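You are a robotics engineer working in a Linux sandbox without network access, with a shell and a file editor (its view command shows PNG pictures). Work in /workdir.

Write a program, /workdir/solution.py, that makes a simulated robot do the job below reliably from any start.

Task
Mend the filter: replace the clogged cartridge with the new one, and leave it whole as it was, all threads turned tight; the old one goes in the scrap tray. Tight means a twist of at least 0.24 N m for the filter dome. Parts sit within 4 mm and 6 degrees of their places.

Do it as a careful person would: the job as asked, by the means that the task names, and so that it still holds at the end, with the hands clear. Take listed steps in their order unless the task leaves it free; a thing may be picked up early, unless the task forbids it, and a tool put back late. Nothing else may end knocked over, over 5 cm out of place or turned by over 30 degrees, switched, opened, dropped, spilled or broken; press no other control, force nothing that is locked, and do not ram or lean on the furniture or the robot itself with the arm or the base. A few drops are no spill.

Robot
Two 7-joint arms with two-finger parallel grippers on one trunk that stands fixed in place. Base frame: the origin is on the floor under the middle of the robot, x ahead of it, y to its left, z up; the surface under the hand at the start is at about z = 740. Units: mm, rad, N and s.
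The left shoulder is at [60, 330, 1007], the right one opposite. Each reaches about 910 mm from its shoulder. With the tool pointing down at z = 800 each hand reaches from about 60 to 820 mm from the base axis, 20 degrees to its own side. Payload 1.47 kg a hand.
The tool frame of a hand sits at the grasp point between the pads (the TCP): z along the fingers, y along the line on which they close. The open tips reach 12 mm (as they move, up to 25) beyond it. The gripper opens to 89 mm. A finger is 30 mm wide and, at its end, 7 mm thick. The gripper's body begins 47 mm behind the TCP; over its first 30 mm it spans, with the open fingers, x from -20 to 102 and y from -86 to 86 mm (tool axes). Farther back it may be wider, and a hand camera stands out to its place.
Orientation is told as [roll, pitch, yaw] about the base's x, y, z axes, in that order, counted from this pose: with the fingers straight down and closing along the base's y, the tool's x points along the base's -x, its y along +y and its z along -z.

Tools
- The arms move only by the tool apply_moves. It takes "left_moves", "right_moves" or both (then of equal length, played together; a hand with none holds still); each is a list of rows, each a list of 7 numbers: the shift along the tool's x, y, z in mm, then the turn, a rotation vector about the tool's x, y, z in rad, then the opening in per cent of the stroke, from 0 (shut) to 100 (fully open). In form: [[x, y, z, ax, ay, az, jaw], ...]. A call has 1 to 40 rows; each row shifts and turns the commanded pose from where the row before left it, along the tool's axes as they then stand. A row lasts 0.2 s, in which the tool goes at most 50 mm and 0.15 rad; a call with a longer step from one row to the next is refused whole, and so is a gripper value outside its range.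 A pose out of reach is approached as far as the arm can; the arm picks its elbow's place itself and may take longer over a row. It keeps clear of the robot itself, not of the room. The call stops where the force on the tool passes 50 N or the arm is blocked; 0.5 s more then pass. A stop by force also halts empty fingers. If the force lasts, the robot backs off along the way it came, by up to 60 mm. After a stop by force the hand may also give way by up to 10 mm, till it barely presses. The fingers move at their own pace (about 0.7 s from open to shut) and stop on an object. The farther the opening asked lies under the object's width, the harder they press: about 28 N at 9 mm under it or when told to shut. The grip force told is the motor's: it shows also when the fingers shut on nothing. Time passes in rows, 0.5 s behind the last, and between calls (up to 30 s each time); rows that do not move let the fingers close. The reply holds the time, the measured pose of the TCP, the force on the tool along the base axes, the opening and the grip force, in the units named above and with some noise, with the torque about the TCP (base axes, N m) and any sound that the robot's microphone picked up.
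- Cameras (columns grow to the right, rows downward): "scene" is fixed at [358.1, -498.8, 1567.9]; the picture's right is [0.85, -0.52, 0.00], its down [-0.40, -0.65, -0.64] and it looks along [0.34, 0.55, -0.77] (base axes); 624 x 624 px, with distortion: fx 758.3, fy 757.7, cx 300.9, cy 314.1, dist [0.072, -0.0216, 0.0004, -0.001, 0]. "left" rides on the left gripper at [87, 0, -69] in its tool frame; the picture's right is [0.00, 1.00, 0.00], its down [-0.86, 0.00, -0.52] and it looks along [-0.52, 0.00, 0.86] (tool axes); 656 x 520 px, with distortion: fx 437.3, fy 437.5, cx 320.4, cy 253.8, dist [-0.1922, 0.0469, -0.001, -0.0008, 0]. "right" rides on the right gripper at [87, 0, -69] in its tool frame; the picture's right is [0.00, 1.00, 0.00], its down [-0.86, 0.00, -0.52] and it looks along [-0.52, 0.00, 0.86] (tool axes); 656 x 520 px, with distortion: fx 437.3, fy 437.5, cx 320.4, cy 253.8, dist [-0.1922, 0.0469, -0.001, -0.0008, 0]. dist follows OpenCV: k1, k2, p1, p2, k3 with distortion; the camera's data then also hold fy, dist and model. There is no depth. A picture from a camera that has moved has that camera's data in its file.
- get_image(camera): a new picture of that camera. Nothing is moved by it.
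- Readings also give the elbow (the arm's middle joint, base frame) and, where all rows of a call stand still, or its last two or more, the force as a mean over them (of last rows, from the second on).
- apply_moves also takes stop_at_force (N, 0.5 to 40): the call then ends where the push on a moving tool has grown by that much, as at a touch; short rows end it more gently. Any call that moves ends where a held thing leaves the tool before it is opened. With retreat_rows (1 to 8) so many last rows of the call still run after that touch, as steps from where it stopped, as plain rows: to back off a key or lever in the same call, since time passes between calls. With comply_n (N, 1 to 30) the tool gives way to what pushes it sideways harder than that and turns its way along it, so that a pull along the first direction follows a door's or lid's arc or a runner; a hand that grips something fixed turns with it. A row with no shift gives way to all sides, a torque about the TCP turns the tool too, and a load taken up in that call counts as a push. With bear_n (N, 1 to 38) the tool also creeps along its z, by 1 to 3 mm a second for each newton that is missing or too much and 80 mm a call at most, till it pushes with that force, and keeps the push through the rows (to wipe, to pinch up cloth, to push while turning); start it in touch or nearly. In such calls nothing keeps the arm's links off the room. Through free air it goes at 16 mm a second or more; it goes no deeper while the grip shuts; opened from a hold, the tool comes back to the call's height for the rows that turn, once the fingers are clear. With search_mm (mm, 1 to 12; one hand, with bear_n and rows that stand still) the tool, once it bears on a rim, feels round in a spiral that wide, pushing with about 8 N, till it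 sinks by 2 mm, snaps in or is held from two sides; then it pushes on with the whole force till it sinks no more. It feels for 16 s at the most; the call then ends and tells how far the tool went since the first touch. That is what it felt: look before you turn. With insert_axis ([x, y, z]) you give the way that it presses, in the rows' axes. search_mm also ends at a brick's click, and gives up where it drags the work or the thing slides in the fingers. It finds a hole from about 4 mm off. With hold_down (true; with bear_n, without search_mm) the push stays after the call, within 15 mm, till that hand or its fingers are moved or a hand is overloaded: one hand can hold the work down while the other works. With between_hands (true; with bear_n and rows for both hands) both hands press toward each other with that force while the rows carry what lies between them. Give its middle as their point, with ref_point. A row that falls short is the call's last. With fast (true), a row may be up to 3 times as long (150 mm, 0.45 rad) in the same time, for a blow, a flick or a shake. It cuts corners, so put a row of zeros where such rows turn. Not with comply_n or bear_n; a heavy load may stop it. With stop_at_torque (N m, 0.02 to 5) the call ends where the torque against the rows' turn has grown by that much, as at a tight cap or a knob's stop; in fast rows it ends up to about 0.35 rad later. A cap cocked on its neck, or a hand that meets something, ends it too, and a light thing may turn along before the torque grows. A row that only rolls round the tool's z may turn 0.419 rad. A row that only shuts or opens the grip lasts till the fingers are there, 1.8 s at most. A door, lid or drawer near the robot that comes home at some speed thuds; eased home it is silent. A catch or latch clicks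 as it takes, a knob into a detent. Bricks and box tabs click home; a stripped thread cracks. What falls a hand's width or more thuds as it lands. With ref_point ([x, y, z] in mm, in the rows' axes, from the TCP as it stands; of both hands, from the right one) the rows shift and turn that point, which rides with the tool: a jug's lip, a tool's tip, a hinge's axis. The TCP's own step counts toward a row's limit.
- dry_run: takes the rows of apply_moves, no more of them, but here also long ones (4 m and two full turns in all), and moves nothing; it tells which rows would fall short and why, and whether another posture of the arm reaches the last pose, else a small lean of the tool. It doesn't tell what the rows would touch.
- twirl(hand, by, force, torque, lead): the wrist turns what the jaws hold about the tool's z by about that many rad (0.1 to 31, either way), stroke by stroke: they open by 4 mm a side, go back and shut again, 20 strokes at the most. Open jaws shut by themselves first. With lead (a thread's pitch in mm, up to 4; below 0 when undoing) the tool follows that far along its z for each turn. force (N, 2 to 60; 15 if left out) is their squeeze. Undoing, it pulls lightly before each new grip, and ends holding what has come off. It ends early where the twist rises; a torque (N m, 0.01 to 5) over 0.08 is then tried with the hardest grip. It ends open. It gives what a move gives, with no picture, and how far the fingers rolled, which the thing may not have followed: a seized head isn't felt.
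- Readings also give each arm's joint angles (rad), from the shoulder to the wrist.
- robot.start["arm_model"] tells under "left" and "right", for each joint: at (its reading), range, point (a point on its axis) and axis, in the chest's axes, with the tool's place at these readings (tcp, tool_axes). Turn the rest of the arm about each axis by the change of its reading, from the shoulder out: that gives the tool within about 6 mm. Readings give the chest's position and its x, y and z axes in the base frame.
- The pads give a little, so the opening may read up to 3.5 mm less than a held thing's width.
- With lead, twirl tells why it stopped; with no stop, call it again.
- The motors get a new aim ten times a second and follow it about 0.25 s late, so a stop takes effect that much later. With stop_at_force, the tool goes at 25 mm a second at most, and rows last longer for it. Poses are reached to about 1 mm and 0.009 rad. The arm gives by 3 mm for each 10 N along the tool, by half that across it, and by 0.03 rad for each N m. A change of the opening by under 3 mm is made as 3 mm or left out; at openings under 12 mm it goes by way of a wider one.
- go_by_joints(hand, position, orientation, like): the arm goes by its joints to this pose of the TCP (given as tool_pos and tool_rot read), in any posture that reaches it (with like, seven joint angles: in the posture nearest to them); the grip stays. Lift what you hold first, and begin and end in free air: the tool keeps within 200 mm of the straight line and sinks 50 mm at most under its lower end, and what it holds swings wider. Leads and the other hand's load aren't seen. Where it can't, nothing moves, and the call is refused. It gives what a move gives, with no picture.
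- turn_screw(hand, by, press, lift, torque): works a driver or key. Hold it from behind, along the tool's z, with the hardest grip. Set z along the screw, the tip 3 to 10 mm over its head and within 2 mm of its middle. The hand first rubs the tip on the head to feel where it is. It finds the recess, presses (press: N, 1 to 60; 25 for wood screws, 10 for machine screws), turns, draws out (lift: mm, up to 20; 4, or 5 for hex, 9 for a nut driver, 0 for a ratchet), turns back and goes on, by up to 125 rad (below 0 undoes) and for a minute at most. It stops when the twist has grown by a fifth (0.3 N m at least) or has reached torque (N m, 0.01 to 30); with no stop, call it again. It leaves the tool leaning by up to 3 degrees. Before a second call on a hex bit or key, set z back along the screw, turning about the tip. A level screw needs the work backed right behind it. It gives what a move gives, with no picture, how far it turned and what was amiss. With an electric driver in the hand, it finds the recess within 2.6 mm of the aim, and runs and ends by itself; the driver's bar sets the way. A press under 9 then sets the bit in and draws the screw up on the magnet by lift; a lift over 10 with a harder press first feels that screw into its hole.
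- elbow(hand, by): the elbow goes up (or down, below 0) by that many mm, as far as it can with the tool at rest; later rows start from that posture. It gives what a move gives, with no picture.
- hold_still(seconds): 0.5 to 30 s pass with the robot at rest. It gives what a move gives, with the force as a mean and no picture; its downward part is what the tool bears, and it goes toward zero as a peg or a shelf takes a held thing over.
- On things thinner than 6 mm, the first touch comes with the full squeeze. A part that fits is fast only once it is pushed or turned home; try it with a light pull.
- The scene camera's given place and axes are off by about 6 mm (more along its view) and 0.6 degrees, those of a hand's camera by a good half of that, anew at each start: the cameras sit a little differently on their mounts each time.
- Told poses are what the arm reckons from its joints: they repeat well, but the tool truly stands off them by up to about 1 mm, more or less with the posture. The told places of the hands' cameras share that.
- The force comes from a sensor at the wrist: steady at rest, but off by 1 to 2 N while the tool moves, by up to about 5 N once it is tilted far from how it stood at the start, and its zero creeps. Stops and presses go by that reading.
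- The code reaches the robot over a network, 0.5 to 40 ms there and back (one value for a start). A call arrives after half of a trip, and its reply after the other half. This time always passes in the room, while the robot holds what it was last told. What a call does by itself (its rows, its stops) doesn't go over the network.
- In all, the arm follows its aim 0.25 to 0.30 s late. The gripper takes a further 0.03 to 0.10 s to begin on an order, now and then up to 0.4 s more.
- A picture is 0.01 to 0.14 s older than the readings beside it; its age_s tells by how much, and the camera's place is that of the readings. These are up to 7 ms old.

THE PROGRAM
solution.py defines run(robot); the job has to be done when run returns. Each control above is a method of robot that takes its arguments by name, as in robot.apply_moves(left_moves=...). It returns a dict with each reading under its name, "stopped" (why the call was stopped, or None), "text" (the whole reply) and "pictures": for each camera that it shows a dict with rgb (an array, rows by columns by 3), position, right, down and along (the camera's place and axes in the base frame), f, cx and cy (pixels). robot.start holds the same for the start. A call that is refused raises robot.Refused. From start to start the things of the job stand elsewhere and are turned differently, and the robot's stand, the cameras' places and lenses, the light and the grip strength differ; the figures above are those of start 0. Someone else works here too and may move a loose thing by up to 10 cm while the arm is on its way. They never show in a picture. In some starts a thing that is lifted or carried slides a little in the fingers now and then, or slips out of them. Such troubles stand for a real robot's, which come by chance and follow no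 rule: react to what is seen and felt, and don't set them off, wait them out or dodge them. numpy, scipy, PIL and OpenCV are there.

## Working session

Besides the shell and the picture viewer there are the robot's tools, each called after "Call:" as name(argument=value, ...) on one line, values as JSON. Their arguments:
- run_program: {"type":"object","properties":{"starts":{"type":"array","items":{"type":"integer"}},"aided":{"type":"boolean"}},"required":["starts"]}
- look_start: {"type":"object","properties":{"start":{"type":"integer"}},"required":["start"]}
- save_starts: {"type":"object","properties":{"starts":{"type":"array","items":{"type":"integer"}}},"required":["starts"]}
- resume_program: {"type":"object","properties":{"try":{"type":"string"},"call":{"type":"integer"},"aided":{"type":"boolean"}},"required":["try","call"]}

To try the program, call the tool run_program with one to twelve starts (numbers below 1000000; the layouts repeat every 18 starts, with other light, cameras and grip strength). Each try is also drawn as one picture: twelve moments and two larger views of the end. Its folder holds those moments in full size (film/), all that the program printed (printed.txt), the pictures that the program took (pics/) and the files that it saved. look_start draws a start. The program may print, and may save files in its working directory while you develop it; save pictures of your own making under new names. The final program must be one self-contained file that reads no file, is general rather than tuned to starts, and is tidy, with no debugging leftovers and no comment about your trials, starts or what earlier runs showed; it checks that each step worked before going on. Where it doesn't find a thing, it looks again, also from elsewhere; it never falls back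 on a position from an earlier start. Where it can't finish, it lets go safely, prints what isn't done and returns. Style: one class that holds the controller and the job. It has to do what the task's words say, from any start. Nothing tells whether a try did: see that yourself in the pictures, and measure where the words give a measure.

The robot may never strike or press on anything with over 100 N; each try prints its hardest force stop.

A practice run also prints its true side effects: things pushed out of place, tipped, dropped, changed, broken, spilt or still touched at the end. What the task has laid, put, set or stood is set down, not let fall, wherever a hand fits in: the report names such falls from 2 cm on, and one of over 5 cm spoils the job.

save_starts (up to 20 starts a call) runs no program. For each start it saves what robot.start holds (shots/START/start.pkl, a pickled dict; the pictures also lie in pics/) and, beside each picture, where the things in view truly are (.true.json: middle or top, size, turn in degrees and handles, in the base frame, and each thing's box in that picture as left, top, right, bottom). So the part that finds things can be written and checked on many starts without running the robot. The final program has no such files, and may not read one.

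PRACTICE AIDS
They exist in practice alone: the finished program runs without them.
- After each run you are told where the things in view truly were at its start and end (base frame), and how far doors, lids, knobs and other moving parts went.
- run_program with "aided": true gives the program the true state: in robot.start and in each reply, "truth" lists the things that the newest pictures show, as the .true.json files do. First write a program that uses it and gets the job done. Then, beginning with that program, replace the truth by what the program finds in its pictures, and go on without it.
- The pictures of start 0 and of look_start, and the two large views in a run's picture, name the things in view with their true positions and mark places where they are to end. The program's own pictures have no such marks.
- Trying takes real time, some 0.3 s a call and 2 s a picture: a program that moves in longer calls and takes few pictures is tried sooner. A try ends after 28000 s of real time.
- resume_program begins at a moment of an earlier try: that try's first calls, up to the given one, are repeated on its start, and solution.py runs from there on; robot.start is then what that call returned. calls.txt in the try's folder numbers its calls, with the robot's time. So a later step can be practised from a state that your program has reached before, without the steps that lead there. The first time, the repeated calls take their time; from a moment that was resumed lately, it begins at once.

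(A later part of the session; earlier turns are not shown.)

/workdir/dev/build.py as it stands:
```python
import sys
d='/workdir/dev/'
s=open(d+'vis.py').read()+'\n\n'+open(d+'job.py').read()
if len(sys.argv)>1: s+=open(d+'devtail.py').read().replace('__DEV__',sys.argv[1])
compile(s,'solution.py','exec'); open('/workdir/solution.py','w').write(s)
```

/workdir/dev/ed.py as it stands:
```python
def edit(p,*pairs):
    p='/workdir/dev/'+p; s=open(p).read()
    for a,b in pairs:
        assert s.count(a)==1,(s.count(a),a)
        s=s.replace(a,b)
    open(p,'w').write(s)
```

```bash
cd /workdir && sed -n 980,1428p solution.py
```

```text
        if self.covered(name):
            return
        if name in self.where:
            point = middle_of(name, self.where[name])
            self.use(self.hand_for(point), point)
            self.look_from(point + (150 if name in FLAT else 100) * UP)
            if self.sees(name):
                return
            self.last_seen[name] = point
            if name not in FLAT:
                self.forget(name)
        self.locate(name)

    # ---- The state of the filter

    def on_axis(self, name):
        return ({name, "base"} <= set(self.where) and tilt_of(self.where[name]) < 0.35
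                and span(self.where[name][:3, 3], self.where["base"][:3, 3]) < 12)

    def covered(self, name):
        return self.on_axis(name) and any(self.on_axis(cover) or cover in self.lost() for cover in COVERS.get(name, ()))

    def done(self, name):
        """Whether the part is where it belongs; the dome once it has entered its thread."""
        if name not in self.where:
            return False
        pose = self.where[name]
        if name == "old cartridge":
            inside = carry(np.linalg.inv(self.where["tray"]), middle_of(name, pose))
            return bool((np.abs(inside[:2]) < [60, 50]).all() and lowest(name, pose) < TABLE + 10)
        top = THREAD_START + 1.9 if name == "dome" else SEATS[name] + 2.5
        return self.on_axis(name) and tilt_of(pose) < 0.12 and pose[2, 3] < top

    def in_the_way(self, name):
        if name not in self.where or name in self.riders("cage"):
            return False
        return span(middle_of(name, self.where[name]), self.where["base"][:3, 3]) < 70

    def blockers(self, name):
        """The taller parts that stand loose right beside this one."""
        tops = {part: relief(part, pose).max() for part, pose in self.where.items() if part in SEATS}
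        middles = {part: middle_of(part, self.where[part]) for part in tops}
        return [part for part in tops if part != "stopper" and not self.done(part)
                and tops[part] > tops[name] + 15 and span(middles[part], middles[name]) < 140]

    # ---- Handling

    def grasps(self, name):
        """Ways to take the part: aim, width, and a cost for the regrips that it leads to and for a shallow hold."""
        for pose in [self.where[name]] + [upended(name, self.where[name])] * (name in TWINS):
            tilt, heading = tilt_of(pose), np.arctan2(pose[1, 2], pose[0, 2])
            if np.sin(tilt) < 0.08:
                sides = [(yaw, np.pi * (tilt > 1)) for yaw in self.yaws(pose[:3, 3])]
            else:
                sides = [(heading + k * np.pi, tilt if k % 2 else -tilt) for k in range(-3, 4)]
            for yaw, slant in sides:
                for pitch in (-slant, *np.linspace(PITCHES[0], 0.3, 7)):
                    angle = slant + pitch
                    way = 0 if angle == 0 else 1 if 0.85 < abs(angle) < 1.9 else 2 if 2.3 < angle < 2.9 else None
                    if way is None or not PITCHES[0] <= pitch < 0.8:
                        continue
                    heights, width = GRIPS[name][way]
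                    rotation = turn(yaw * UP) @ turn([0, pitch, 0]) @ DOWN
                    regrips = (way > 0) + (not PITCHES[0] < angle < PITCHES[1])
                    for rank, height in enumerate(height for height in heights if fits_in_hand(name, height, angle)):
                        aim = aim_of(frame(carry(pose, height * UP), rotation), yaw)
                        tips = carry(pose_of(aim), hand_outline(width))[:, 2].min()
                        for floor in (lowest(name, pose) + 2, aim[2] + width / 8)[:1 + (way == 1)]:
                            back = max(0, floor - tips) / np.cos(pitch)
                            cost = 60 * regrips + 1.5 * back + 8 * rank + 20 * max(0, min(angle, 1.4) - 1.15)
                            yield backed(aim, back), width, cost

    def reach_for(self, name, aim, width):
        """Bring the open fingers round the part, checking on the way that it is still there."""
        local = carry(np.linalg.inv(self.where[name]), aim[:3])
        things = ["base", name] if self.on_axis(name) else [name]
        self.travel(backed(aim, 45))
        self.look()
        for thing in things:
            self.confirm(thing)
        self.gaps[self.hand] = min(OPEN, width + (11 if name == "stopper" else 20))
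        if self.feel_to(self.leaned(np.r_[carry(self.where[name], local), aim[3:]]), force=6, step=8) > 6:
            raise RuntimeError(f"the fingers met something on the way to the {name}")
        self.look()
        for thing in things:
            self.sees(thing)
        self.trim(np.zeros(3), carry(self.where[name], local))

    def best_grasp(self, name):
        """The aim and width of the best grasp that has not just failed, and how deep the hand may clash there."""
        grasps = list(self.grasps(name))
        if not grasps:
            raise RuntimeError(f"the {name} lies so that it can't be gripped")
        aims, widths, costs = zip(*grasps)
        terrain = self.terrain(without=name)
        clashes = [max(0, -self.headroom([aim, backed(aim, 20)], hand_outline(width + 20), terrain).min())
                   for aim, width in zip(aims, widths)]
        repeats = [sum(np.linalg.norm((aim - other)[:3]) < 8 for other in self.tried) for aim in aims]
        best = self.choose(aims, np.add(costs, 4 * np.array(clashes) + 80 * np.array(repeats)))
        return aims[best], widths[best], clashes[best]

    def grasp(self, name, aim, width):
        """Take hold of the part; gives its pose in the tool's frame."""
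        self.tried.append(aim)
        self.reach_for(name, aim, width)
        self.set_gap(0)
        if abs(self.reading("finger_gap") - width) > 5:
            raise RuntimeError(f"the fingers missed the {name}")
        self.update(name, settled(name, self.where[name]))
        if name in TWINS and pitch_in(np.linalg.inv(self.tool()) @ self.where[name]) < -0.8:
            self.where[name] = upended(name, self.where[name])
        grip = np.linalg.inv(self.tool()) @ self.where[name]
        axis = unit(grip[:3, 2] * [1, 0, 1])
        return frame(grip[:3, 3] * [1, 0, 1], np.transpose([np.cross([0, 1, 0], axis), [0, 1, 0], axis]))

    def unscrew(self):
        """Take the gripped dome off its thread; if it only rests on the thread, it is first turned in a little."""
        if self.where["dome"][2, 3] > THREAD_START - 3:
            self.move(self.aim - 0.45 * HELIX, angle=0.05, stop_at_torque=0.2)
        for _ in range(4):
            stop = self.command("twirl", hand=self.hand, by=-25.0, force=20, torque=0.8, lead=-THREAD_PITCH)
            if "come off" in stop:
                return
        raise RuntimeError("the dome does not come off its thread")

    def check_grip(self):
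        """Measure the held part's pose in the hand, in case it has slid or turned; gives True if it is seen.

        The small stopper is centred better by the fingers than by a picture, so only a large change counts."""
        self.look()
        name, tool = self.held, self.tool()
        if not self.sees(name):
            poses = [frame(-slid * UP) @ tool @ frame([0, 0, 0], turn([0, angle, 0])) @ self.grip
                     for slid in range(0, 43, 6) for angle in np.arange(-0.9, 0.91, 0.15)]
            rough, score = best_fit([self.view], name, poses, self.others(name))
            pose = track([self.view], name, rough, self.others(name)) if score else None
            if pose is None:
                return False
            self.update(name, pose)
        grip = np.linalg.inv(tool) @ self.where[name]
        if name != "stopper" or np.linalg.norm((grip - self.grip)[:3, 3]) > 4.5:
            self.grip = grip
        return True

    def foot(self):
        """Where the held part's foot is."""
        return carry(self.tool(), self.grip[:3, 3])

    def held_well(self):
        """Whether the part hangs straight and deep enough in the fingers to be put in its place."""
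        if self.held == "stopper":
            return can_stand(self.grip)
        return abs(pitch_in(self.grip)) < 0.25 and self.grip[2, 3] < height_of(self.held) + 14

    def note_drop(self):
        """Forget the part that fell. If it was the cage, the fingers may have caught the stopper in it."""
        caught = "stopper" in self.riders(self.held) and abs(self.reading("finger_gap") - 27) < 4
        self.update(self.held, self.tool() @ self.grip)
        self.forget(self.held)
        self.held = None
        self.robot.hold_still(seconds=4)
        if caught:
            self.look()
            poses = [self.tool() @ frame(depth * UP, DOWN) for depth in (18, 27, 36, 45)]
            pose, score = best_fit([self.view], "stopper", poses, [])
            self.held, self.width = "stopper", 27
            self.grip = np.linalg.inv(self.tool()) @ (pose if score > 0.3 else poses[2])
            self.update("stopper", self.tool() @ self.grip)

    def fetch(self, name, hand="left"):
        """Pick the part up; gives True if this hand now holds it fit for use. If not, it is parked for a new grip."""
        point = middle_of(name, self.where[name])
        self.use(self.hand_for(point, hand), point)
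        aim, width, clash = self.best_grasp(name)
        if clash > 8 and self.blockers(name):
            self.failures += 0.5
            self.clear_away(self.blockers(name)[0])
            return False
        threaded = name == "dome" and self.done(name)
        self.tight = False
        grip = self.grasp(name, aim, width)
        if threaded:
            self.unscrew()
        self.held, self.grip, self.width = name, grip, width
        lifted = shifted(self.aim, 12 * UP)
        if all(self.feel_to(lifted, force=7, step=4) > 4 for _ in range(2)):
            self.held = None
            raise RuntimeError(f"the {name} is stuck")
        self.tried.clear()
        self.travel(shifted(self.aim, 10 * UP), step=14)
        self.check_grip()
        if self.hand != hand or not self.held_well():
            self.failures += 0.5
            self.park(hand)
        return self.held is not None

    def placing(self, point, yaw):
        """The aim that stands the held part on the point, or lays it there if it is held the wrong way up."""
        lean = -swing_to(DOWN @ self.grip[:3, 2])
        if not can_stand(self.grip):
            pitch = pitch_in(self.grip)
            lean = [0, np.clip(pitch - np.sign(pitch) * np.pi / 2, PITCHES[0], 1.0), 0]
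        rotation = turn(yaw * UP) @ turn(lean) @ DOWN
        part = frame([0, 0, 0], rotation) @ self.grip
        return aim_of(frame(point - np.r_[middle_of(self.held, part)[:2], lowest(self.held, part)], rotation), yaw)

    def bring(self, points, costs):
        """Carry the held part to over the best of the points, and give that point."""
        options = [(point, yaw, cost) for point, cost in zip(points, costs) for yaw in self.yaws(point)]
        aims = [self.placing(point, yaw) for point, yaw, _ in options]
        clashes = -np.minimum(self.headroom(aims, hand_outline(self.width + 20), self.terrain()), 0)
        best = self.choose(aims, [cost + 4 * clash for (_, _, cost), clash in zip(options, clashes)])
        self.travel(aims[best])
        self.raise_elbow()
        return options[best][0]

    def set_down(self, point):
        goal = self.leaned(self.placing(point, self.aim[5]))
        self.move(np.r_[goal[:2], self.aim[2], goal[3:]])
        for force in (3, 4):
            self.feel_to(shifted(goal, -8 * UP), force)
            if carry(self.tool(), self.outline())[:, 2].min() < point[2] + 10:
                return self.release()
        self.votes[0, span(GRID, point) < 30] += 100
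        raise RuntimeError(f"something is in the way under the {self.held}")

    def back_off(self):
        self.set_gap(max(self.gaps[self.hand], self.reading("finger_gap") + 20))
        self.move(self.leaned(backed(self.aim, 45)), step=15)
        self.set_gap(OPEN)

    def release(self):
        """Let go, back off and see that the part stays."""
        name = self.held
        self.update(name, settled(name, self.tool() @ self.grip))
        self.held = None
        self.back_off()
        self.look()
        self.doubted += [one for one in (name, *self.riders(name)) if not self.sees(one)]

    def park(self, next_hand="left"):
        """Set the held part on a free spot of the table that the next hand to take it can reach."""
        room = depth_of(self.terrain() <= TABLE)
        cramped = np.maximum(0, (100 if can_stand(self.grip) else 150) - room)
        cost = 0.1 * span(GRID, self.foot()) + 1.5 * cramped + 0.5 * np.maximum(0, 380 - GRID[..., 0])
        for hand in (self.hand, next_hand):
            cost += 500 * ~self.reaches(hand, GRID, 610)
        points, costs = [], []
        for _ in range(4):
            cell = np.unravel_index(np.argmin(cost), cost.shape)
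            points.append(np.r_[GRID[cell], TABLE])
            costs.append(cost[cell])
            cost[span(GRID, points[-1]) < 80] = np.inf
        point = self.bring(points, costs)
        self.check_grip()
        self.set_down(point)

    # ---- The steps of the job

    def survey(self):
        """Find the tray, the filter and the new cartridge; the first two also serve to calibrate the hands' cameras."""
        if not self.first_views:
            self.first_views = [self.view_of(*item) for item in self.robot.start["pictures"].items()]
            self.chart(self.first_views)
        for name, hand, support in (("tray", "right", TABLE), ("dome", "left", SEATS["dome"]), ("base", "left", TABLE),
                                    ("new cartridge", "left", TABLE + 4)):
            if name in self.where:
                continue
            views = self.locate(name, [(0, support, self.unknown() < 90)], hand)
            if views is None:
                raise RuntimeError(f"the {name} is not to be seen")
            self.chart(views)
            if name == "dome":
                axis = self.where[name][:3, 3]
                self.last_seen["base"] = axis
                poses = self.candidates(views, "base", [(0, TABLE, True)], span(GRID, axis) < 6)
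                pose, score = self.best_of(views, "base", poses)
                if score > 0.27:
                    self.update("base", pose)
        self.low |= span(GRID, self.where["new cartridge"][:3, 3]) < 75
        for name in ("old cartridge", "cage", "stopper"):
            self.where[name] = frame(np.r_[self.where["dome"][:2, 3], SEATS[name]])
        self.surveyed = True

    def clear_away(self, name):
        if self.fetch(name):
            self.park()

    def scrap(self, name):
        if self.fetch(name, "right"):
            self.bring([carry(self.where["tray"], 4 * UP)], [0])
            self.check_grip()
            self.confirm("tray")
            self.set_down(carry(self.where["tray"], 4 * UP))

    def mount(self, name):
        """Fetch the part and lower it over each of its rims, trying a little aside where it catches."""
        if not self.fetch(name):
            return
        rims = RIMS[name]
        self.bring([carry(self.where[rims[0][0]], rims[0][1] * UP)], [0])
        if not (self.check_grip() and self.held_well()):
            raise RuntimeError(f"the {name} has moved in the fingers")
        if not any([self.sees(thing) for thing in dict.fromkeys(("base", rims[0][0]))]):
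            raise RuntimeError("the filter is not where it was")
        points = [carry(self.where[owner], height * UP) for owner, height in rims]
        push, entered = (9, 3.5) if name == "stopper" else (3, 1.8)
        for rim, bottom in zip(points, [point[2] + 5 for point in points[1:]] + [SEATS[name] - 4]):
            for nudge in NUDGES:
                above = rim + np.r_[nudge, 6]
                if self.feel_to(self.leaned(self.placing(above, self.aim[5])), force=5, step=6) > 4:
                    raise RuntimeError(f"the {name} met something on its way in")
                self.trim(self.grip[:3, 3], above)
                self.feel_to(shifted(self.aim, (bottom - above[2]) * UP), push)
                if self.foot()[2] < rim[2] - entered:
                    break
            else:
                raise RuntimeError(f"the {name} does not go in")
        self.release()
        self.pressed = False

    def press(self, name):
        """Push the stopper home with shut fingers where it sticks in its hole."""
        head = carry(self.where[name], height_of(name) * UP)
        self.use("left", head)
        self.travel(np.r_[head + 60 * UP, 0, 0, self.yaw_at(head)])
        self.look()
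        self.confirm(name)
        self.pressed = True
        self.set_gap(0)
        tips, start = tip_of(0) * UP, self.aim
        self.trim(tips, carry(self.where[name], height_of(name) * UP) + 15 * UP)
        self.feel_to(shifted(self.aim, -32 * UP), force=12)
        self.move(start)
        self.set_gap(OPEN)
        self.forget(name)
        self.check(name)

    def twist(self):
        return self.reading("ft_torque")[2]

    def run_down(self):
        """Screw the dome down in long strokes; gives True once it meets its seat."""
        idle, yaw = self.reading("wrist_force")[2], self.aim[5]
        for _ in range(6):
            self.set_gap(0)
            seated = self.move(self.aim - 4 * HELIX, angle=0.1, stop_at_torque=0.12)
            blocked = self.reading("wrist_force")[2] - idle > 6
            self.set_gap(KNOB_WIDTH + 16)
            self.move(np.r_[self.aim[:5], yaw])
            if seated or blocked:
                break
        return seated

    def nip_up(self):
        """Turn on in small steps till the twist is enough or grows no more; gives the highest twist."""
        idle, twists = self.twist(), [0, 0, 0]
        self.set_gap(0)
        while twists[-1] < TWIST and len(twists) < 20 and (twists[-1] < 0.1 or twists[-1] > twists[-3] + 0.01):
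            self.move(self.aim - [0, 0, 0, 0, 0, 0.04])
            twists.append(self.twist() - idle)
        return max(twists)

    def tighten(self):
        knob = carry(self.where["dome"], KNOB_HEIGHT * UP)
        self.use("left", knob)
        self.reach_for("dome", np.r_[knob, 0, 0, self.yaw_at(knob, 4.6)], KNOB_WIDTH)
        twist = self.nip_up() if self.run_down() else 0
        self.update("dome", frame(self.tool()[:3, 3] - KNOB_HEIGHT * UP))
        self.back_off()
        self.look()
        self.sees("base")
        self.confirm("dome")
        self.tight = twist > 0.28 and self.where["dome"][2, 3] < SEATS["dome"] + 2
        if not self.tight:
            raise RuntimeError("the dome is not screwed tight")

    def next_step(self):
        """The step that the state of things calls for, with its arguments; None when the job is done."""
        if not self.surveyed:
            return self.survey,
        if self.doubted:
            return self.check, self.doubted.pop(0)
        order = list(SEATS)
        due = next((name for name in order if not self.done(name)), None)
        if due is None:
            return None if self.tight else (self.tighten,)
        for name in self.lost():
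            if name != "stopper" or name == due:
                self.failures += 4
                return self.check, name
        for name in reversed(order[order.index(due) + 1:]):
            if self.in_the_way(name):
                return self.clear_away, name
        if due in self.riders("cage") and tilt_of(self.where[due]) < 0.5 and not self.pressed:
            return self.press, due
        return self.scrap if due == "old cartridge" else self.mount, due

    def recover(self):
        """Empty the hand, take it up, and have all things that may have moved looked at again."""
        for _ in range(3):
            try:
                if self.held:
                    self.move(self.leaned(shifted(self.aim, 10 * UP)))
                    self.park()
            except (RuntimeError, self.robot.Refused) as problem:
                print("Could not set the part aside:", problem)
        if self.held:
            self.feel_to(np.r_[self.aim[:2], TABLE, self.aim[3:]])
            self.release()
        if self.gaps[self.hand] < OPEN:
            self.back_off()
        if self.surveyed:
            scrapping = ["old cartridge", "tray"] * (not self.done("old cartridge"))
            things = ["base", "dome", "cage", "new cartridge", *scrapping]
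            self.doubted = sorted(things, key=lambda name: name in self.where) + ["stopper"]

    def withdraw(self):
        for self.hand in SIDES:
            if self.aim[2] < 1000 or self.hand == "left":
                rest = np.array([430, self.aim[1] + 60 * SIDES[self.hand], 1050])
                self.travel(np.r_[rest, 0, 0, self.yaw_at(rest, 0.8)])

    def work(self):
        troubled = False
        for _ in range(120):
            try:
                if troubled:
                    self.recover()
                    troubled = False
                step = self.next_step() if self.failures < 14 else None
                if step is None:
                    break
                step[0](*step[1:])
            except (RuntimeError, self.robot.Refused) as problem:
                print("Trouble:", problem)
                self.failures += 1
                troubled = self.failures < 17
        try:
            self.withdraw()
        except (RuntimeError, self.robot.Refused) as problem:
            print("Could not withdraw:", problem)
        undone = [f"the {name} is not in its place" for name in SEATS if not self.done(name)]
        undone += ["the dome is not tight"] * (not self.tight)
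        print("Not done: " + "; ".join(undone) if undone else "The filter is mended.")


def run(robot):
    FilterMender(robot).work()
```

```bash
cd /workdir && for s in 100 101 102 103 104 105; do echo $s; ls runs/038_start$s/pics/*left.png | wc -l; ls runs/038_start$s/pics/*left.png | tail -9 | xargs -n1 basename | tr '\n' ' '; echo; cat runs/038_start$s/printed.txt; done; cat dev/mont.py; tail -30 runs/038_start100/calls.txt | cut -c1-200
```

```text
100
37
149_left.png 153_left.png 155_left.png 159_left.png 162_left.png 170_left.png 172_left.png 175_left.png 210_left.png 
The filter is mended.
101
37
158_left.png 161_left.png 164_left.png 171_left.png 174_left.png 182_left.png 185_left.png 188_left.png 218_left.png 
The filter is mended.
102
42
190_left.png 193_left.png 195_left.png 200_left.png 203_left.png 211_left.png 213_left.png 215_left.png 246_left.png 
Trouble: the dome slipped out of the fingers
The filter is mended.
103
42
177_left.png 180_left.png 182_left.png 186_left.png 190_left.png 214_left.png 217_left.png 219_left.png 250_left.png 
The filter is mended.
104
72
310_left.png 313_left.png 315_left.png 322_left.png 325_left.png 333_left.png 335_left.png 337_left.png 368_left.png 
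Trouble: the old cartridge slipped out of the fingers
Trouble: the dome slipped out of the fingers
The filter is mended.
105
42
176_left.png 180_left.png 182_left.png 189_left.png 193_left.png 201_left.png 204_left.png 206_left.png 239_left.png 
The filter is mended.
import sys,cv2,numpy as np
# mont.py out cols scale files...
out,cols,sc=sys.argv[1],int(sys.argv[2]),float(sys.argv[3])
ims=[]
for f in sys.argv[4:]:
    im=cv2.imread(f); im=cv2.resize(im,None,fx=sc,fy=sc,interpolation=cv2.INTER_AREA if sc<1 else cv2.INTER_CUBIC)
    cv2.putText(im,f.split('/')[-1][:-4],(4,14),0,.5,(0,255,255),1); ims.append(im)
H=max(i.shape[0] for i in ims);W=max(i.shape[1] for i in ims)
rows=(len(ims)+cols-1)//cols
M=np.zeros((rows*H,cols*W,3),np.uint8)
for k,i in enumerate(ims): M[k//cols*H:k//cols*H+i.shape[0],k%cols*W:k%cols*W+i.shape[1]]=i
cv2.imwrite(out,M)
153 339.6 s apply_moves
154 341.0 s apply_moves
155 354.7 s apply_moves
156 356.5 s apply_moves
157 363.7 s apply_moves
158 365.2 s apply_moves
159 378.2 s apply_moves
160 380.0 s apply_moves
161 387.1 s apply_moves
162 388.7 s apply_moves
163 401.2 s apply_moves
164 403.0 s apply_moves
165 410.2 s apply_moves
166 411.7 s apply_moves
167 423.1 s apply_moves
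168 424.5 s apply_moves
169 430.6 s apply_moves
170 432.2 s apply_moves
171 433.3 s apply_moves
172 434.5 s apply_moves
173 435.6 s apply_moves
174 436.8 s apply_moves
175 437.9 s apply_moves
176 439.1 s apply_moves
177 440.2 s apply_moves
178 441.6 s apply_moves
179 443.1 s apply_moves
180 444.7 s apply_moves
181 444.7 s get_image
182 452.4 s apply_moves
```

```bash
cd /workdir && fs=""; for s in 100 101 102 103 104 105; do a=($(ls runs/038_start$s/pics/*left.png)); n=${#a[@]}; fs="$fs ${a[$((n-6))]} ${a[$((n-5))]} ${a[$((n-1))]}"; done; python3 dev/mont.py v/a.png 6 0.42 $fs
```

```text
(no output)
```

View /workdir/v/a.png

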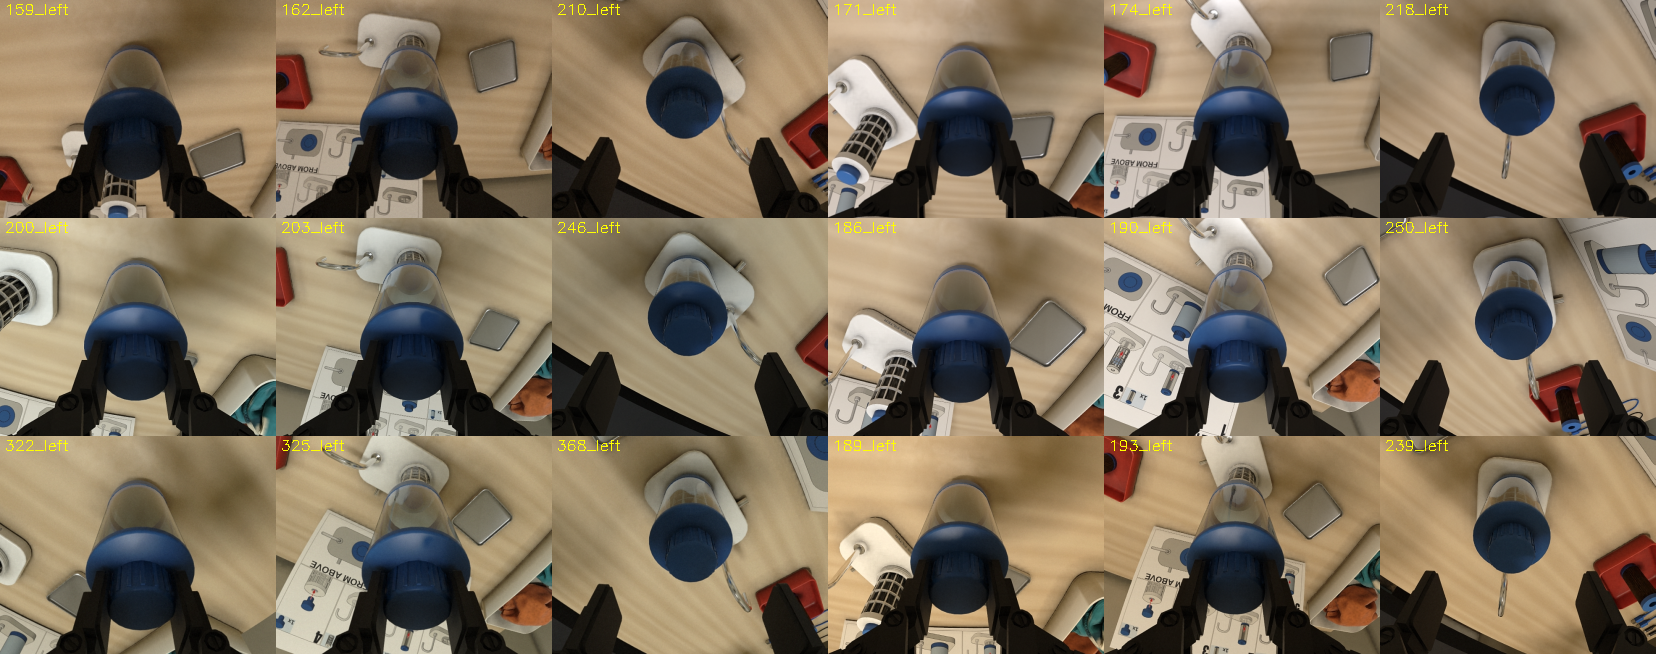

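```bash
cd /workdir && fs=""; for s in 100 101 102 103 104 105; do a=($(ls runs/038_start$s/pics/*left.png)); n=${#a[@]}; fs="$fs ${a[$((n-9))]}"; done; python3 dev/mont.py v/a.png 3 0.7 $fs; grep -n "def make_view" -c solution.py; ls runs/038_start100
```

```text
1
calls.txt
film
film.png
pics
printed.txt
solution.py
```

View /workdir/v/a.png

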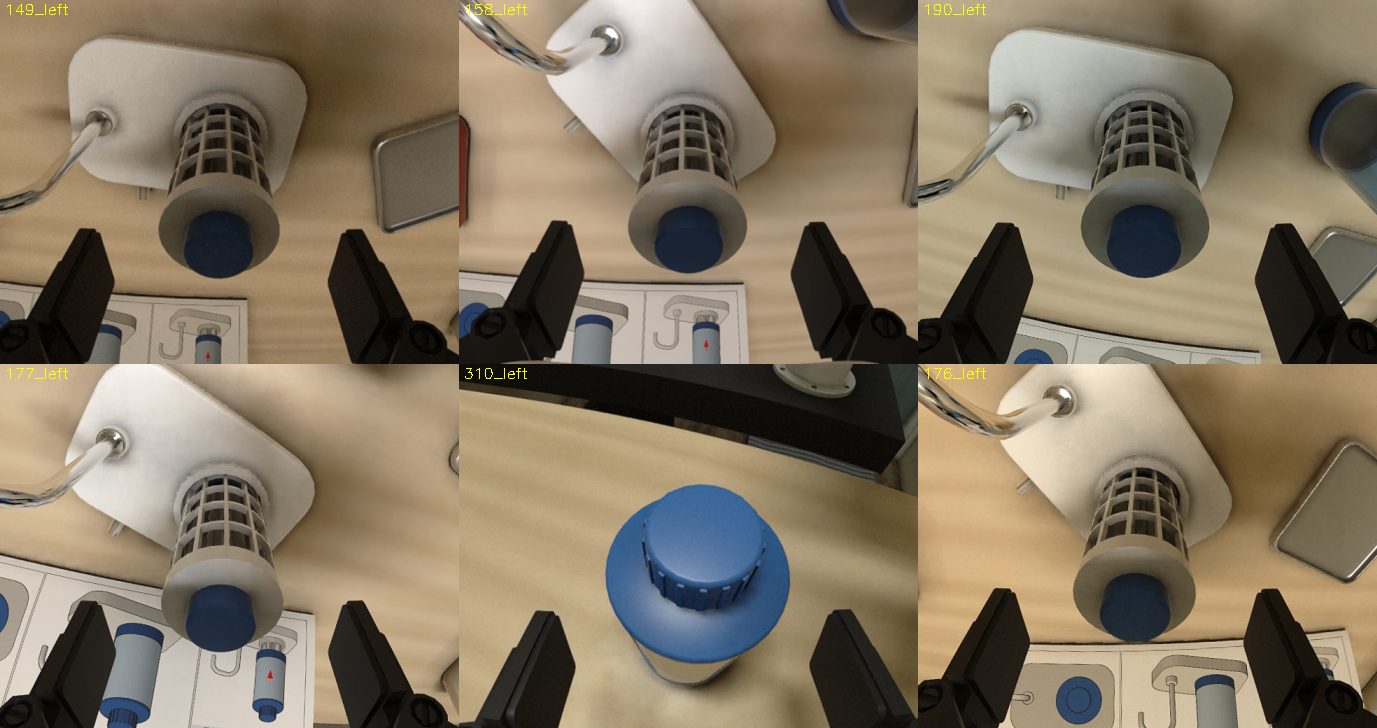

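```bash
cd /workdir/dev && python3 - <<'EOF'
from ed import edit
edit('job.py',("""        if not self.tight:
            raise RuntimeError("the dome is not screwed tight")
""","""        if not self.tight:
            raise RuntimeError("the dome is not screwed tight")
        print(f"The dome is on its seat and took a twist of {twist:.2f} N m.")
"""))
EOF
cd /workdir && python3 dev/build.py && diff solution.py dev/final_1.py; cp solution.py dev/final_2.py; python3 -c "import ast;ast.parse(open('/workdir/solution.py').read())"
```

```text
1356d1355
<         print(f"The dome is on its seat and took a twist of {twist:.2f} N m.")
```

Call:
run_program(starts=[106,107,108,109,110,111,112,113,114,115,116,117])

```text
start 106: the program ran to its end; ended at 534 s after 232 calls; force stops 0; side effects: none; picture: runs/039_start106/film.png
truly, at the start (base frame, mm): water filter middle [597.0, -53.0, 810.0], turned -58.0 degrees; new cartridge middle [619.0, 299.0, 794.0], turned 67.0 degrees; cartridge cage middle [566.0, -18.0, 816.0], turned -58.0 degrees; filter dome middle [566.0, -18.0, 841.0], turned -58.0 degrees; clogged cartridge middle [566.0, -18.0, 814.0], turned -58.0 degrees; scrap top [565.0, -295.0, 744.0], turned -97.0 degrees; bottom letter boxes door middle [547.0, -606.0, 1070.0], turned to 0.0 degrees (shut 0.0, open 105.0); scrap tray middle [565.0, -295.0, 760.0], turned -97.0 degrees; network plug middle [566.0, -438.0, 746.0], turned 90.0 degrees
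truly, at the end (base frame, mm): water filter middle [598.0, -51.0, 810.0], turned -57.0 degrees; new cartridge middle [566.0, -17.0, 814.0], turned 21.0 degrees; cartridge cage middle [565.0, -17.0, 816.0], turned -95.0 degrees; filter dome middle [566.0, -17.0, 841.0], turned -131.0 degrees; clogged cartridge middle [566.0, -296.0, 794.0], turned -103.0 degrees; scrap top [565.0, -295.0, 744.0], turned -97.0 degrees; bottom letter boxes door middle [547.0, -606.0, 1070.0], turned to 0.0 degrees (shut 0.0, open 105.0); network plug middle [566.0, -438.0, 746.0], turned 90.0 degrees; scrap tray middle [565.0, -295.0, 760.0], turned -97.0 degrees; network plug middle [566.0, -482.0, 746.0], turned 90.0 degrees; power plug middle [568.0, -538.0, 745.0], turned 90.0 degrees; power plug middle [568.0, -582.0, 745.0], turned 90.0 degrees; blue network lead middle [698.0, -460.0, 743.0]; black power lead middle [698.0, -560.0, 742.0]; steel dish middle [619.0, 299.0, 745.0], turned -113.0 degrees
truly, parts that move: bottom letter boxes door turns from 0 (shut) to 105 (open) degrees: 0 at the start, 0 to 0 on the way, 0 at the end
Trouble: the dome slipped out of the fingers
The dome is on its seat and took a twist of 0.36 N m.
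The filter is mended.

start 107: the program ran to its end; ended at 464 s after 194 calls; force stops 0; side effects: none; picture: runs/039_start107/film.png
truly, at the start (base frame, mm): water filter middle [596.0, -29.0, 810.0], turned -19.0 degrees; new cartridge middle [582.0, 233.0, 794.0], turned 127.0 degrees; cartridge cage middle [549.0, -22.0, 816.0], turned -19.0 degrees; filter dome middle [549.0, -22.0, 841.0], turned -19.0 degrees; clogged cartridge middle [549.0, -22.0, 814.0], turned -19.0 degrees; scrap top [601.0, -227.0, 744.0], turned -94.0 degrees; steel dish middle [582.0, 233.0, 745.0], turned -53.0 degrees
truly, at the end (base frame, mm): water filter middle [596.0, -29.0, 810.0], turned -19.0 degrees; new cartridge middle [550.0, -22.0, 814.0], turned 101.0 degrees; cartridge cage middle [550.0, -22.0, 816.0], turned -22.0 degrees; filter dome middle [549.0, -22.0, 841.0], turned 153.0 degrees; clogged cartridge middle [601.0, -227.0, 794.0], turned -40.0 degrees; scrap top [601.0, -227.0, 744.0], turned -94.0 degrees; bottom letter boxes door middle [547.0, -606.0, 1070.0], turned to 0.0 degrees (shut 0.0, open 105.0); network plug middle [566.0, -482.0, 746.0], turned 90.0 degrees; network plug middle [566.0, -438.0, 746.0], turned 90.0 degrees; power plug middle [568.0, -538.0, 745.0], turned 90.0 degrees; power plug middle [568.0, -582.0, 745.0], turned 90.0 degrees; blue network lead middle [698.0, -460.0, 743.0]; black power lead middle [698.0, -560.0, 742.0]; steel dish middle [582.0, 233.0, 745.0], turned -53.0 degrees; scrap tray middle [601.0, -227.0, 760.0], turned -94.0 degrees
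truly, parts that move: bottom letter boxes door turns from 0 (shut) to 105 (open) degrees: 0 at the start, 0 to 0 on the way, 0 at the end
The dome is on its seat and took a twist of 0.38 N m.
The filter is mended.

start 108: the program ran to its end; ended at 525 s after 239 calls; force stops 0; side effects: none; picture: runs/039_start108/film.png
truly, at the start (base frame, mm): water filter middle [640.0, 43.0, 810.0], turned -69.0 degrees; new cartridge middle [660.0, 253.0, 794.0], turned 88.0 degrees; cartridge cage middle [615.0, 83.0, 816.0], turned -69.0 degrees; sealing stopper middle [615.0, 83.0, 865.0], turned -69.0 degrees; filter dome middle [615.0, 83.0, 841.0], turned -69.0 degrees; clogged cartridge middle [615.0, 83.0, 814.0], turned -69.0 degrees; scrap top [621.0, -224.0, 744.0], turned -87.0 degrees; scrap tray middle [621.0, -224.0, 760.0], turned -87.0 degrees; steel dish middle [660.0, 253.0, 745.0], turned -92.0 degrees; network plug middle [566.0, -438.0, 746.0], turned 90.0 degrees
truly, at the end (base frame, mm): water filter middle [640.0, 43.0, 810.0], turned -69.0 degrees; new cartridge middle [616.0, 83.0, 814.0], turned 72.0 degrees; cartridge cage middle [616.0, 84.0, 816.0], turned -69.0 degrees; filter dome middle [616.0, 83.0, 841.0], turned 137.0 degrees; clogged cartridge middle [623.0, -223.0, 794.0], turned -104.0 degrees; scrap top [621.0, -224.0, 744.0], turned -87.0 degrees; scrap tray middle [621.0, -224.0, 760.0], turned -87.0 degrees; network plug middle [566.0, -438.0, 746.0], turned 90.0 degrees; network plug middle [566.0, -482.0, 746.0], turned 90.0 degrees; power plug middle [568.0, -538.0, 745.0], turned 90.0 degrees; steel dish middle [660.0, 253.0, 745.0], turned -92.0 degrees; blue network lead middle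 [698.0, -460.0, 743.0]; power plug middle [568.0, -582.0, 745.0], turned 90.0 degrees; black power lead middle [698.0, -560.0, 742.0]
Trouble: the dome is not screwed tight
The dome is on its seat and took a twist of 0.35 N m.
The filter is mended.

start 109: the program ran to its end; ended at 445 s after 182 calls; force stops 0; side effects: none; picture: runs/039_start109/film.png
truly, at the start (base frame, mm): water filter middle [520.0, -99.0, 810.0], turned -65.0 degrees; new cartridge middle [569.0, 188.0, 794.0], turned 96.0 degrees; cartridge cage middle [493.0, -61.0, 816.0], turned -65.0 degrees; filter dome middle [493.0, -61.0, 841.0], turned -65.0 degrees; clogged cartridge middle [493.0, -61.0, 814.0], turned -65.0 degrees; scrap top [644.0, -402.0, 744.0], turned -115.0 degrees; steel dish middle [569.0, 188.0, 745.0], turned -84.0 degrees
truly, at the end (base frame, mm): water filter middle [520.0, -99.0, 810.0], turned -66.0 degrees; new cartridge middle [493.0, -61.0, 814.0], turned 70.0 degrees; cartridge cage middle [494.0, -60.0, 816.0], turned -65.0 degrees; filter dome middle [493.0, -60.0, 841.0], turned 124.0 degrees; clogged cartridge middle [645.0, -402.0, 794.0], turned -104.0 degrees; scrap top [644.0, -402.0, 744.0], turned -115.0 degrees; bottom letter boxes door middle [547.0, -706.0, 1070.0], turned to 0.0 degrees (shut 0.0, open 105.0); network plug middle [566.0, -538.0, 746.0], turned 90.0 degrees; network plug middle [566.0, -582.0, 746.0], turned 90.0 degrees; power plug middle [568.0, -638.0, 745.0], turned 90.0 degrees; power plug middle [568.0, -682.0, 745.0], turned 90.0 degrees; scrap tray middle [644.0, -402.0, 760.0], turned -115.0 degrees; blue network lead middle [698.0, -560.0, 743.0]; steel dish middle [569.0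, 188.0, 745.0], turned -84.0 degrees; black power lead middle [698.0, -660.0, 742.0]
truly, parts that move: bottom letter boxes door turns from 0 (shut) to 105 (open) degrees: 0 at the start, 0 to 0 on the way, 0 at the end
The dome is on its seat and took a twist of 0.34 N m.
The filter is mended.

start 110: the program ran to its end; ended at 480 s after 204 calls; force stops 0; side effects: none; picture: runs/039_start110/film.png
truly, at the start (base frame, mm): water filter middle [577.0, 86.0, 810.0], turned -126.0 degrees; new cartridge middle [672.0, 311.0, 794.0], turned 123.0 degrees; cartridge cage middle [597.0, 128.0, 816.0], turned -126.0 degrees; filter dome middle [597.0, 128.0, 841.0], turned -126.0 degrees; clogged cartridge middle [597.0, 128.0, 814.0], turned -126.0 degrees; scrap top [729.0, -235.0, 744.0], turned -82.0 degrees
truly, at the end (base frame, mm): water filter middle [577.0, 86.0, 810.0], turned -126.0 degrees; new cartridge middle [598.0, 128.0, 814.0], turned 105.0 degrees; cartridge cage middle [597.0, 128.0, 816.0], turned -126.0 degrees; filter dome middle [597.0, 129.0, 841.0], turned 81.0 degrees; clogged cartridge middle [731.0, -236.0, 794.0], turned 179.0 degrees; scrap top [729.0, -235.0, 744.0], turned -82.0 degrees; network plug middle [616.0, -388.0, 746.0], turned 90.0 degrees; network plug middle [616.0, -432.0, 746.0], turned 90.0 degrees; scrap tray middle [729.0, -235.0, 760.0], turned -82.0 degrees; power plug middle [618.0, -488.0, 745.0], turned 90.0 degrees; steel dish middle [672.0, 311.0, 745.0], turned -57.0 degrees; power plug middle [618.0, -532.0, 745.0], turned 90.0 degrees; blue network lead middle [748.0, -410.0, 743.0]
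The dome is on its seat and took a twist of 0.35 N m.
The filter is mended.

start 111: the program ran to its end; ended at 438 s after 183 calls; force stops 0; side effects: none; picture: runs/039_start111/film.png
truly, at the start (base frame, mm): water filter middle [565.0, 40.0, 810.0], turned -75.0 degrees; new cartridge middle [571.0, 286.0, 794.0], turned 86.0 degrees; cartridge cage middle [545.0, 83.0, 816.0], turned -75.0 degrees; filter dome middle [545.0, 83.0, 841.0], turned -75.0 degrees; clogged cartridge middle [545.0, 83.0, 814.0], turned -75.0 degrees; scrap top [577.0, -300.0, 744.0], turned -66.0 degrees; steel dish middle [571.0, 286.0, 745.0], turned -94.0 degrees; scrap tray middle [577.0, -300.0, 760.0], turned -66.0 degrees
truly, at the end (base frame, mm): water filter middle [565.0, 41.0, 810.0], turned -75.0 degrees; new cartridge middle [544.0, 83.0, 814.0], turned 70.0 degrees; cartridge cage middle [545.0, 83.0, 816.0], turned -74.0 degrees; filter dome middle [545.0, 83.0, 841.0], turned 115.0 degrees; clogged cartridge middle [577.0, -300.0, 794.0], turned -112.0 degrees; scrap top [577.0, -300.0, 744.0], turned -66.0 degrees; scrap tray middle [577.0, -300.0, 760.0], turned -66.0 degrees; bottom letter boxes door middle [547.0, -606.0, 1070.0], turned to 0.0 degrees (shut 0.0, open 105.0); network plug middle [566.0, -438.0, 746.0], turned 90.0 degrees; network plug middle [566.0, -482.0, 746.0], turned 90.0 degrees; steel dish middle [571.0, 286.0, 745.0], turned -94.0 degrees; power plug middle [568.0, -538.0, 745.0], turned 90.0 degrees; blue network lead middle [698.0, -460.0, 743.0]; power plug middle [568.0, -582.0, 745.0], turned 90.0 degrees; black power lead middle [698.0, -560.0, 742.0]
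truly, parts that move: bottom letter boxes door turns from 0 (shut) to 105 (open) degrees: 0 at the start, 0 to 0 on the way, 0 at the end
The dome is on its seat and took a twist of 0.34 N m.
The filter is mended.

start 112: the program ran to its end; ended at 468 s after 200 calls; force stops 0; side effects: none; picture: runs/039_start112/film.png
truly, at the start (base frame, mm): water filter middle [715.0, 23.0, 810.0], turned -64.0 degrees; new cartridge middle [718.0, 298.0, 794.0], turned 72.0 degrees; cartridge cage middle [687.0, 61.0, 816.0], turned -64.0 degrees; sealing stopper middle [687.0, 61.0, 865.0], turned -64.0 degrees; filter dome middle [687.0, 61.0, 841.0], turned -64.0 degrees; clogged cartridge middle [687.0, 61.0, 814.0], turned -64.0 degrees; scrap top [645.0, -262.0, 744.0], turned -117.0 degrees; steel dish middle [718.0, 298.0, 745.0], turned -108.0 degrees; scrap tray middle [645.0, -262.0, 760.0], turned -117.0 degrees
truly, at the end (base frame, mm): water filter middle [714.0, 24.0, 810.0], turned -64.0 degrees; new cartridge middle [686.0, 61.0, 814.0], turned 51.0 degrees; cartridge cage middle [687.0, 62.0, 816.0], turned -65.0 degrees; filter dome middle [687.0, 62.0, 841.0], turned 139.0 degrees; clogged cartridge middle [646.0, -262.0, 794.0], turned -146.0 degrees; scrap top [645.0, -262.0, 744.0], turned -117.0 degrees; scrap tray middle [645.0, -262.0, 760.0], turned -117.0 degrees; network plug middle [616.0, -438.0, 746.0], turned 90.0 degrees; network plug middle [616.0, -482.0, 746.0], turned 90.0 degrees; power plug middle [618.0, -538.0, 745.0], turned 90.0 degrees; power plug middle [618.0, -582.0, 745.0], turned 90.0 degrees; blue network lead middle [748.0, -460.0, 743.0]
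The dome is on its seat and took a twist of 0.37 N m.
The filter is mended.

start 113: the program ran to its end; ended at 571 s after 246 calls; force stops 0; side effects: none; picture: runs/039_start113/film.png
truly, at the start (base frame, mm): water filter middle [644.0, 86.0, 810.0], turned -154.0 degrees; new cartridge middle [647.0, 359.0, 794.0], turned 125.0 degrees; cartridge cage middle [682.0, 114.0, 816.0], turned -154.0 degrees; sealing stopper middle [682.0, 114.0, 865.0], turned -154.0 degrees; filter dome middle [682.0, 114.0, 841.0], turned -154.0 degrees; clogged cartridge middle [682.0, 114.0, 814.0], turned -154.0 degrees; scrap top [629.0, -239.0, 744.0], turned -89.0 degrees; scrap tray middle [629.0, -239.0, 760.0], turned -89.0 degrees; steel dish middle [647.0, 359.0, 745.0], turned -55.0 degrees; network plug middle [616.0, -388.0, 746.0], turned 90.0 degrees; bottom letter boxes door middle [597.0, -556.0, 1070.0], turned to 0.0 degrees (shut 0.0, open 105.0)
truly, at the end (base frame, mm): water filter middle [645.0, 88.0, 810.0], turned -156.0 degrees; new cartridge middle [683.0, 115.0, 814.0], turned 118.0 degrees; cartridge cage middle [684.0, 115.0, 816.0], turned -173.0 degrees; filter dome middle [683.0, 114.0, 841.0], turned 9.0 degrees; clogged cartridge middle [631.0, -239.0, 794.0], turned 124.0 degrees; scrap top [629.0, -239.0, 744.0], turned -89.0 degrees; scrap tray middle [629.0, -239.0, 760.0], turned -89.0 degrees; bottom letter boxes door middle [597.0, -556.0, 1070.0], turned to 0.0 degrees (shut 0.0, open 105.0); network plug middle [616.0, -388.0, 746.0], turned 90.0 degrees; network plug middle [616.0, -432.0, 746.0], turned 90.0 degrees; power plug middle [618.0, -488.0, 745.0], turned 90.0 degrees; steel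 dish middle [647.0, 359.0, 745.0], turned -55.0 degrees; power plug middle [618.0, -532.0, 745.0], turned 90.0 degrees; blue network lead middle [748.0, -410.0, 743.0]
truly, parts that move: bottom letter boxes door turns from 0 (shut) to 105 (open) degrees: 0 at the start, 0 to 0 on the way, 0 at the end
Trouble: the old cartridge slipped out of the fingers
The dome is on its seat and took a twist of 0.36 N m.
The filter is mended.

start 114: the program ran to its end; ended at 449 s after 191 calls; force stops 0; side effects: none; picture: runs/039_start114/film.png
truly, at the start (base frame, mm): water filter middle [598.0, 32.0, 810.0], turned -71.0 degrees; new cartridge middle [612.0, 245.0, 794.0], turned 109.0 degrees; cartridge cage middle [575.0, 73.0, 816.0], turned -71.0 degrees; sealing stopper middle [575.0, 73.0, 865.0], turned -71.0 degrees; filter dome middle [575.0, 73.0, 841.0], turned -71.0 degrees; clogged cartridge middle [575.0, 73.0, 814.0], turned -71.0 degrees; scrap top [600.0, -272.0, 744.0], turned -112.0 degrees; scrap tray middle [600.0, -272.0, 760.0], turned -112.0 degrees; steel dish middle [612.0, 245.0, 745.0], turned -71.0 degrees
truly, at the end (base frame, mm): water filter middle [599.0, 33.0, 810.0], turned -71.0 degrees; new cartridge middle [576.0, 74.0, 814.0], turned 91.0 degrees; cartridge cage middle [576.0, 74.0, 816.0], turned -71.0 degrees; filter dome middle [575.0, 74.0, 841.0], turned 115.0 degrees; clogged cartridge middle [601.0, -273.0, 794.0], turned -102.0 degrees; scrap top [600.0, -272.0, 744.0], turned -112.0 degrees; scrap tray middle [600.0, -272.0, 760.0], turned -112.0 degrees; network plug middle [616.0, -488.0, 746.0], turned 90.0 degrees; steel dish middle [612.0, 245.0, 745.0], turned -71.0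 degrees; network plug middle [616.0, -532.0, 746.0], turned 90.0 degrees; power plug middle [618.0, -588.0, 745.0], turned 90.0 degrees; blue network lead middle [748.0, -510.0, 743.0]
The dome is on its seat and took a twist of 0.38 N m.
The filter is mended.

start 115: the program ran to its end; ended at 515 s after 212 calls; force stops 0; side effects: none; picture: runs/039_start115/film.png
truly, at the start (base frame, mm): water filter middle [591.0, -65.0, 810.0], turned -85.0 degrees; new cartridge middle [630.0, 330.0, 794.0], turned 61.0 degrees; cartridge cage middle [578.0, -19.0, 816.0], turned -85.0 degrees; sealing stopper middle [578.0, -19.0, 865.0], turned -85.0 degrees; filter dome middle [578.0, -19.0, 841.0], turned -85.0 degrees; clogged cartridge middle [578.0, -19.0, 814.0], turned -85.0 degrees; scrap top [573.0, -300.0, 744.0], turned -92.0 degrees; scrap tray middle [573.0, -300.0, 760.0], turned -92.0 degrees; bottom letter boxes door middle [547.0, -606.0, 1070.0], turned to 0.0 degrees (shut 0.0, open 105.0); network plug middle [566.0, -438.0, 746.0], turned 90.0 degrees; network plug middle [566.0, -482.0, 746.0], turned 90.0 degrees; steel dish middle [630.0, 330.0, 745.0], turned -119.0 degrees
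truly, at the end (base frame, mm): water filter middle [591.0, -64.0, 810.0], turned -85.0 degrees; new cartridge middle [579.0, -19.0, 814.0], turned 62.0 degrees; cartridge cage middle [579.0, -19.0, 816.0], turned -80.0 degrees; sealing stopper middle [579.0, -19.0, 865.0], turned -81.0 degrees; filter dome middle [578.0, -19.0, 841.0], turned 68.0 degrees; clogged cartridge middle [573.0, -301.0, 794.0], turned -95.0 degrees; scrap top [573.0, -300.0, 744.0], turned -92.0 degrees; bottom letter boxes door middle [547.0, -606.0, 1070.0], turned to 0.0 degrees (shut 0.0, open 105.0); network plug middle [566.0, -438.0, 746.0], turned 90.0 degrees; network plug middle [566.0, -482.0, 746.0], turned 90.0 degrees; scrap tray middle [573.0, -300.0, 760.0], turned -92.0 degrees; power plug middle [568.0, -538.0, 745.0], turned 90.0 degrees; power plug middle [568.0, -582.0, 745.0], turned 90.0 degrees; blue network lead middle [698.0, -460.0, 743.0]; black power lead middle [698.0, -560.0, 742.0]
truly, parts that move: bottom letter boxes door turns from 0 (shut) to 105 (open) degrees: 0 at the start, 0 to 0 on the way, 0 at the end
Trouble: the dome slipped out of the fingers
The dome is on its seat and took a twist of 0.38 N m.
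The filter is mended.

start 116: the program ran to its end; ended at 465 s after 197 calls; force stops 0; side effects: none; picture: runs/039_start116/film.png
truly, at the start (base frame, mm): water filter middle [589.0, -50.0, 810.0], turned -101.0 degrees; new cartridge middle [673.0, 279.0, 794.0], turned 100.0 degrees; cartridge cage middle [589.0, -3.0, 816.0], turned -101.0 degrees; sealing stopper middle [589.0, -3.0, 865.0], turned -101.0 degrees; filter dome middle [589.0, -3.0, 841.0], turned -101.0 degrees; clogged cartridge middle [589.0, -3.0, 814.0], turned -101.0 degrees; scrap top [627.0, -296.0, 744.0], turned -63.0 degrees; scrap tray middle [627.0, -296.0, 760.0], turned -63.0 degrees; network plug middle [566.0, -438.0, 746.0], turned 90.0 degrees; steel dish middle [673.0, 279.0, 745.0], turned -80.0 degrees; network plug middle [566.0, -482.0, 746.0], turned 90.0 degrees
truly, at the end (base frame, mm): water filter middle [589.0, -50.0, 810.0], turned -101.0 degrees; new cartridge middle [591.0, -3.0, 814.0], turned 72.0 degrees; cartridge cage middle [590.0, -3.0, 816.0], turned -102.0 degrees; filter dome middle [590.0, -3.0, 841.0], turned 85.0 degrees; clogged cartridge middle [627.0, -296.0, 794.0], turned -133.0 degrees; scrap top [627.0, -296.0, 744.0], turned -63.0 degrees; network plug middle [566.0, -438.0, 746.0], turned 90.0 degrees; scrap tray middle [627.0, -296.0, 760.0], turned -63.0 degrees; network plug middle [566.0, -482.0, 746.0], turned 90.0 degrees; power plug middle [568.0, -538.0, 745.0], turned 90.0 degrees; blue network lead middle [698.0, -460.0, 743.0]; power plug middle [568.0, -582.0, 745.0], turned 90.0 degrees; black power lead middle [698.0, -560.0, 742.0]; steel dish middle [673.0, 279.0, 745.0], turned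 -80.0 degrees
The dome is on its seat and took a twist of 0.37 N m.
The filter is mended.

start 117: the program ran to its end; ended at 485 s after 209 calls; force stops 0; side effects: none; picture: runs/039_start117/film.png
truly, at the start (base frame, mm): water filter middle [743.0, 174.0, 810.0], turned -91.0 degrees; new cartridge middle [663.0, 399.0, 794.0], turned 113.0 degrees; cartridge cage middle [735.0, 220.0, 816.0], turned -91.0 degrees; sealing stopper middle [735.0, 220.0, 865.0], turned -91.0 degrees; filter dome middle [735.0, 220.0, 841.0], turned -91.0 degrees; clogged cartridge middle [735.0, 220.0, 814.0], turned -91.0 degrees; scrap top [664.0, -172.0, 744.0], turned -95.0 degrees
truly, at the end (base frame, mm): water filter middle [742.0, 174.0, 810.0], turned -91.0 degrees; new cartridge middle [736.0, 221.0, 814.0], turned 96.0 degrees; cartridge cage middle [735.0, 221.0, 816.0], turned -90.0 degrees; filter dome middle [735.0, 220.0, 841.0], turned 116.0 degrees; clogged cartridge middle [665.0, -172.0, 794.0], turned -156.0 degrees; scrap top [664.0, -172.0, 744.0], turned -95.0 degrees; scrap tray middle [664.0, -172.0, 760.0], turned -95.0 degrees; network plug middle [616.0, -338.0, 746.0], turned 90.0 degrees; network plug middle [616.0, -382.0, 746.0], turned 90.0 degrees; steel dish middle [663.0, 399.0, 745.0], turned -67.0 degrees; power plug middle [618.0, -438.0, 745.0], turned 90.0 degrees; blue network lead middle [748.0, -360.0, 743.0]
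The dome is on its seat and took a twist of 0.34 N m.
The filter is mended.
```

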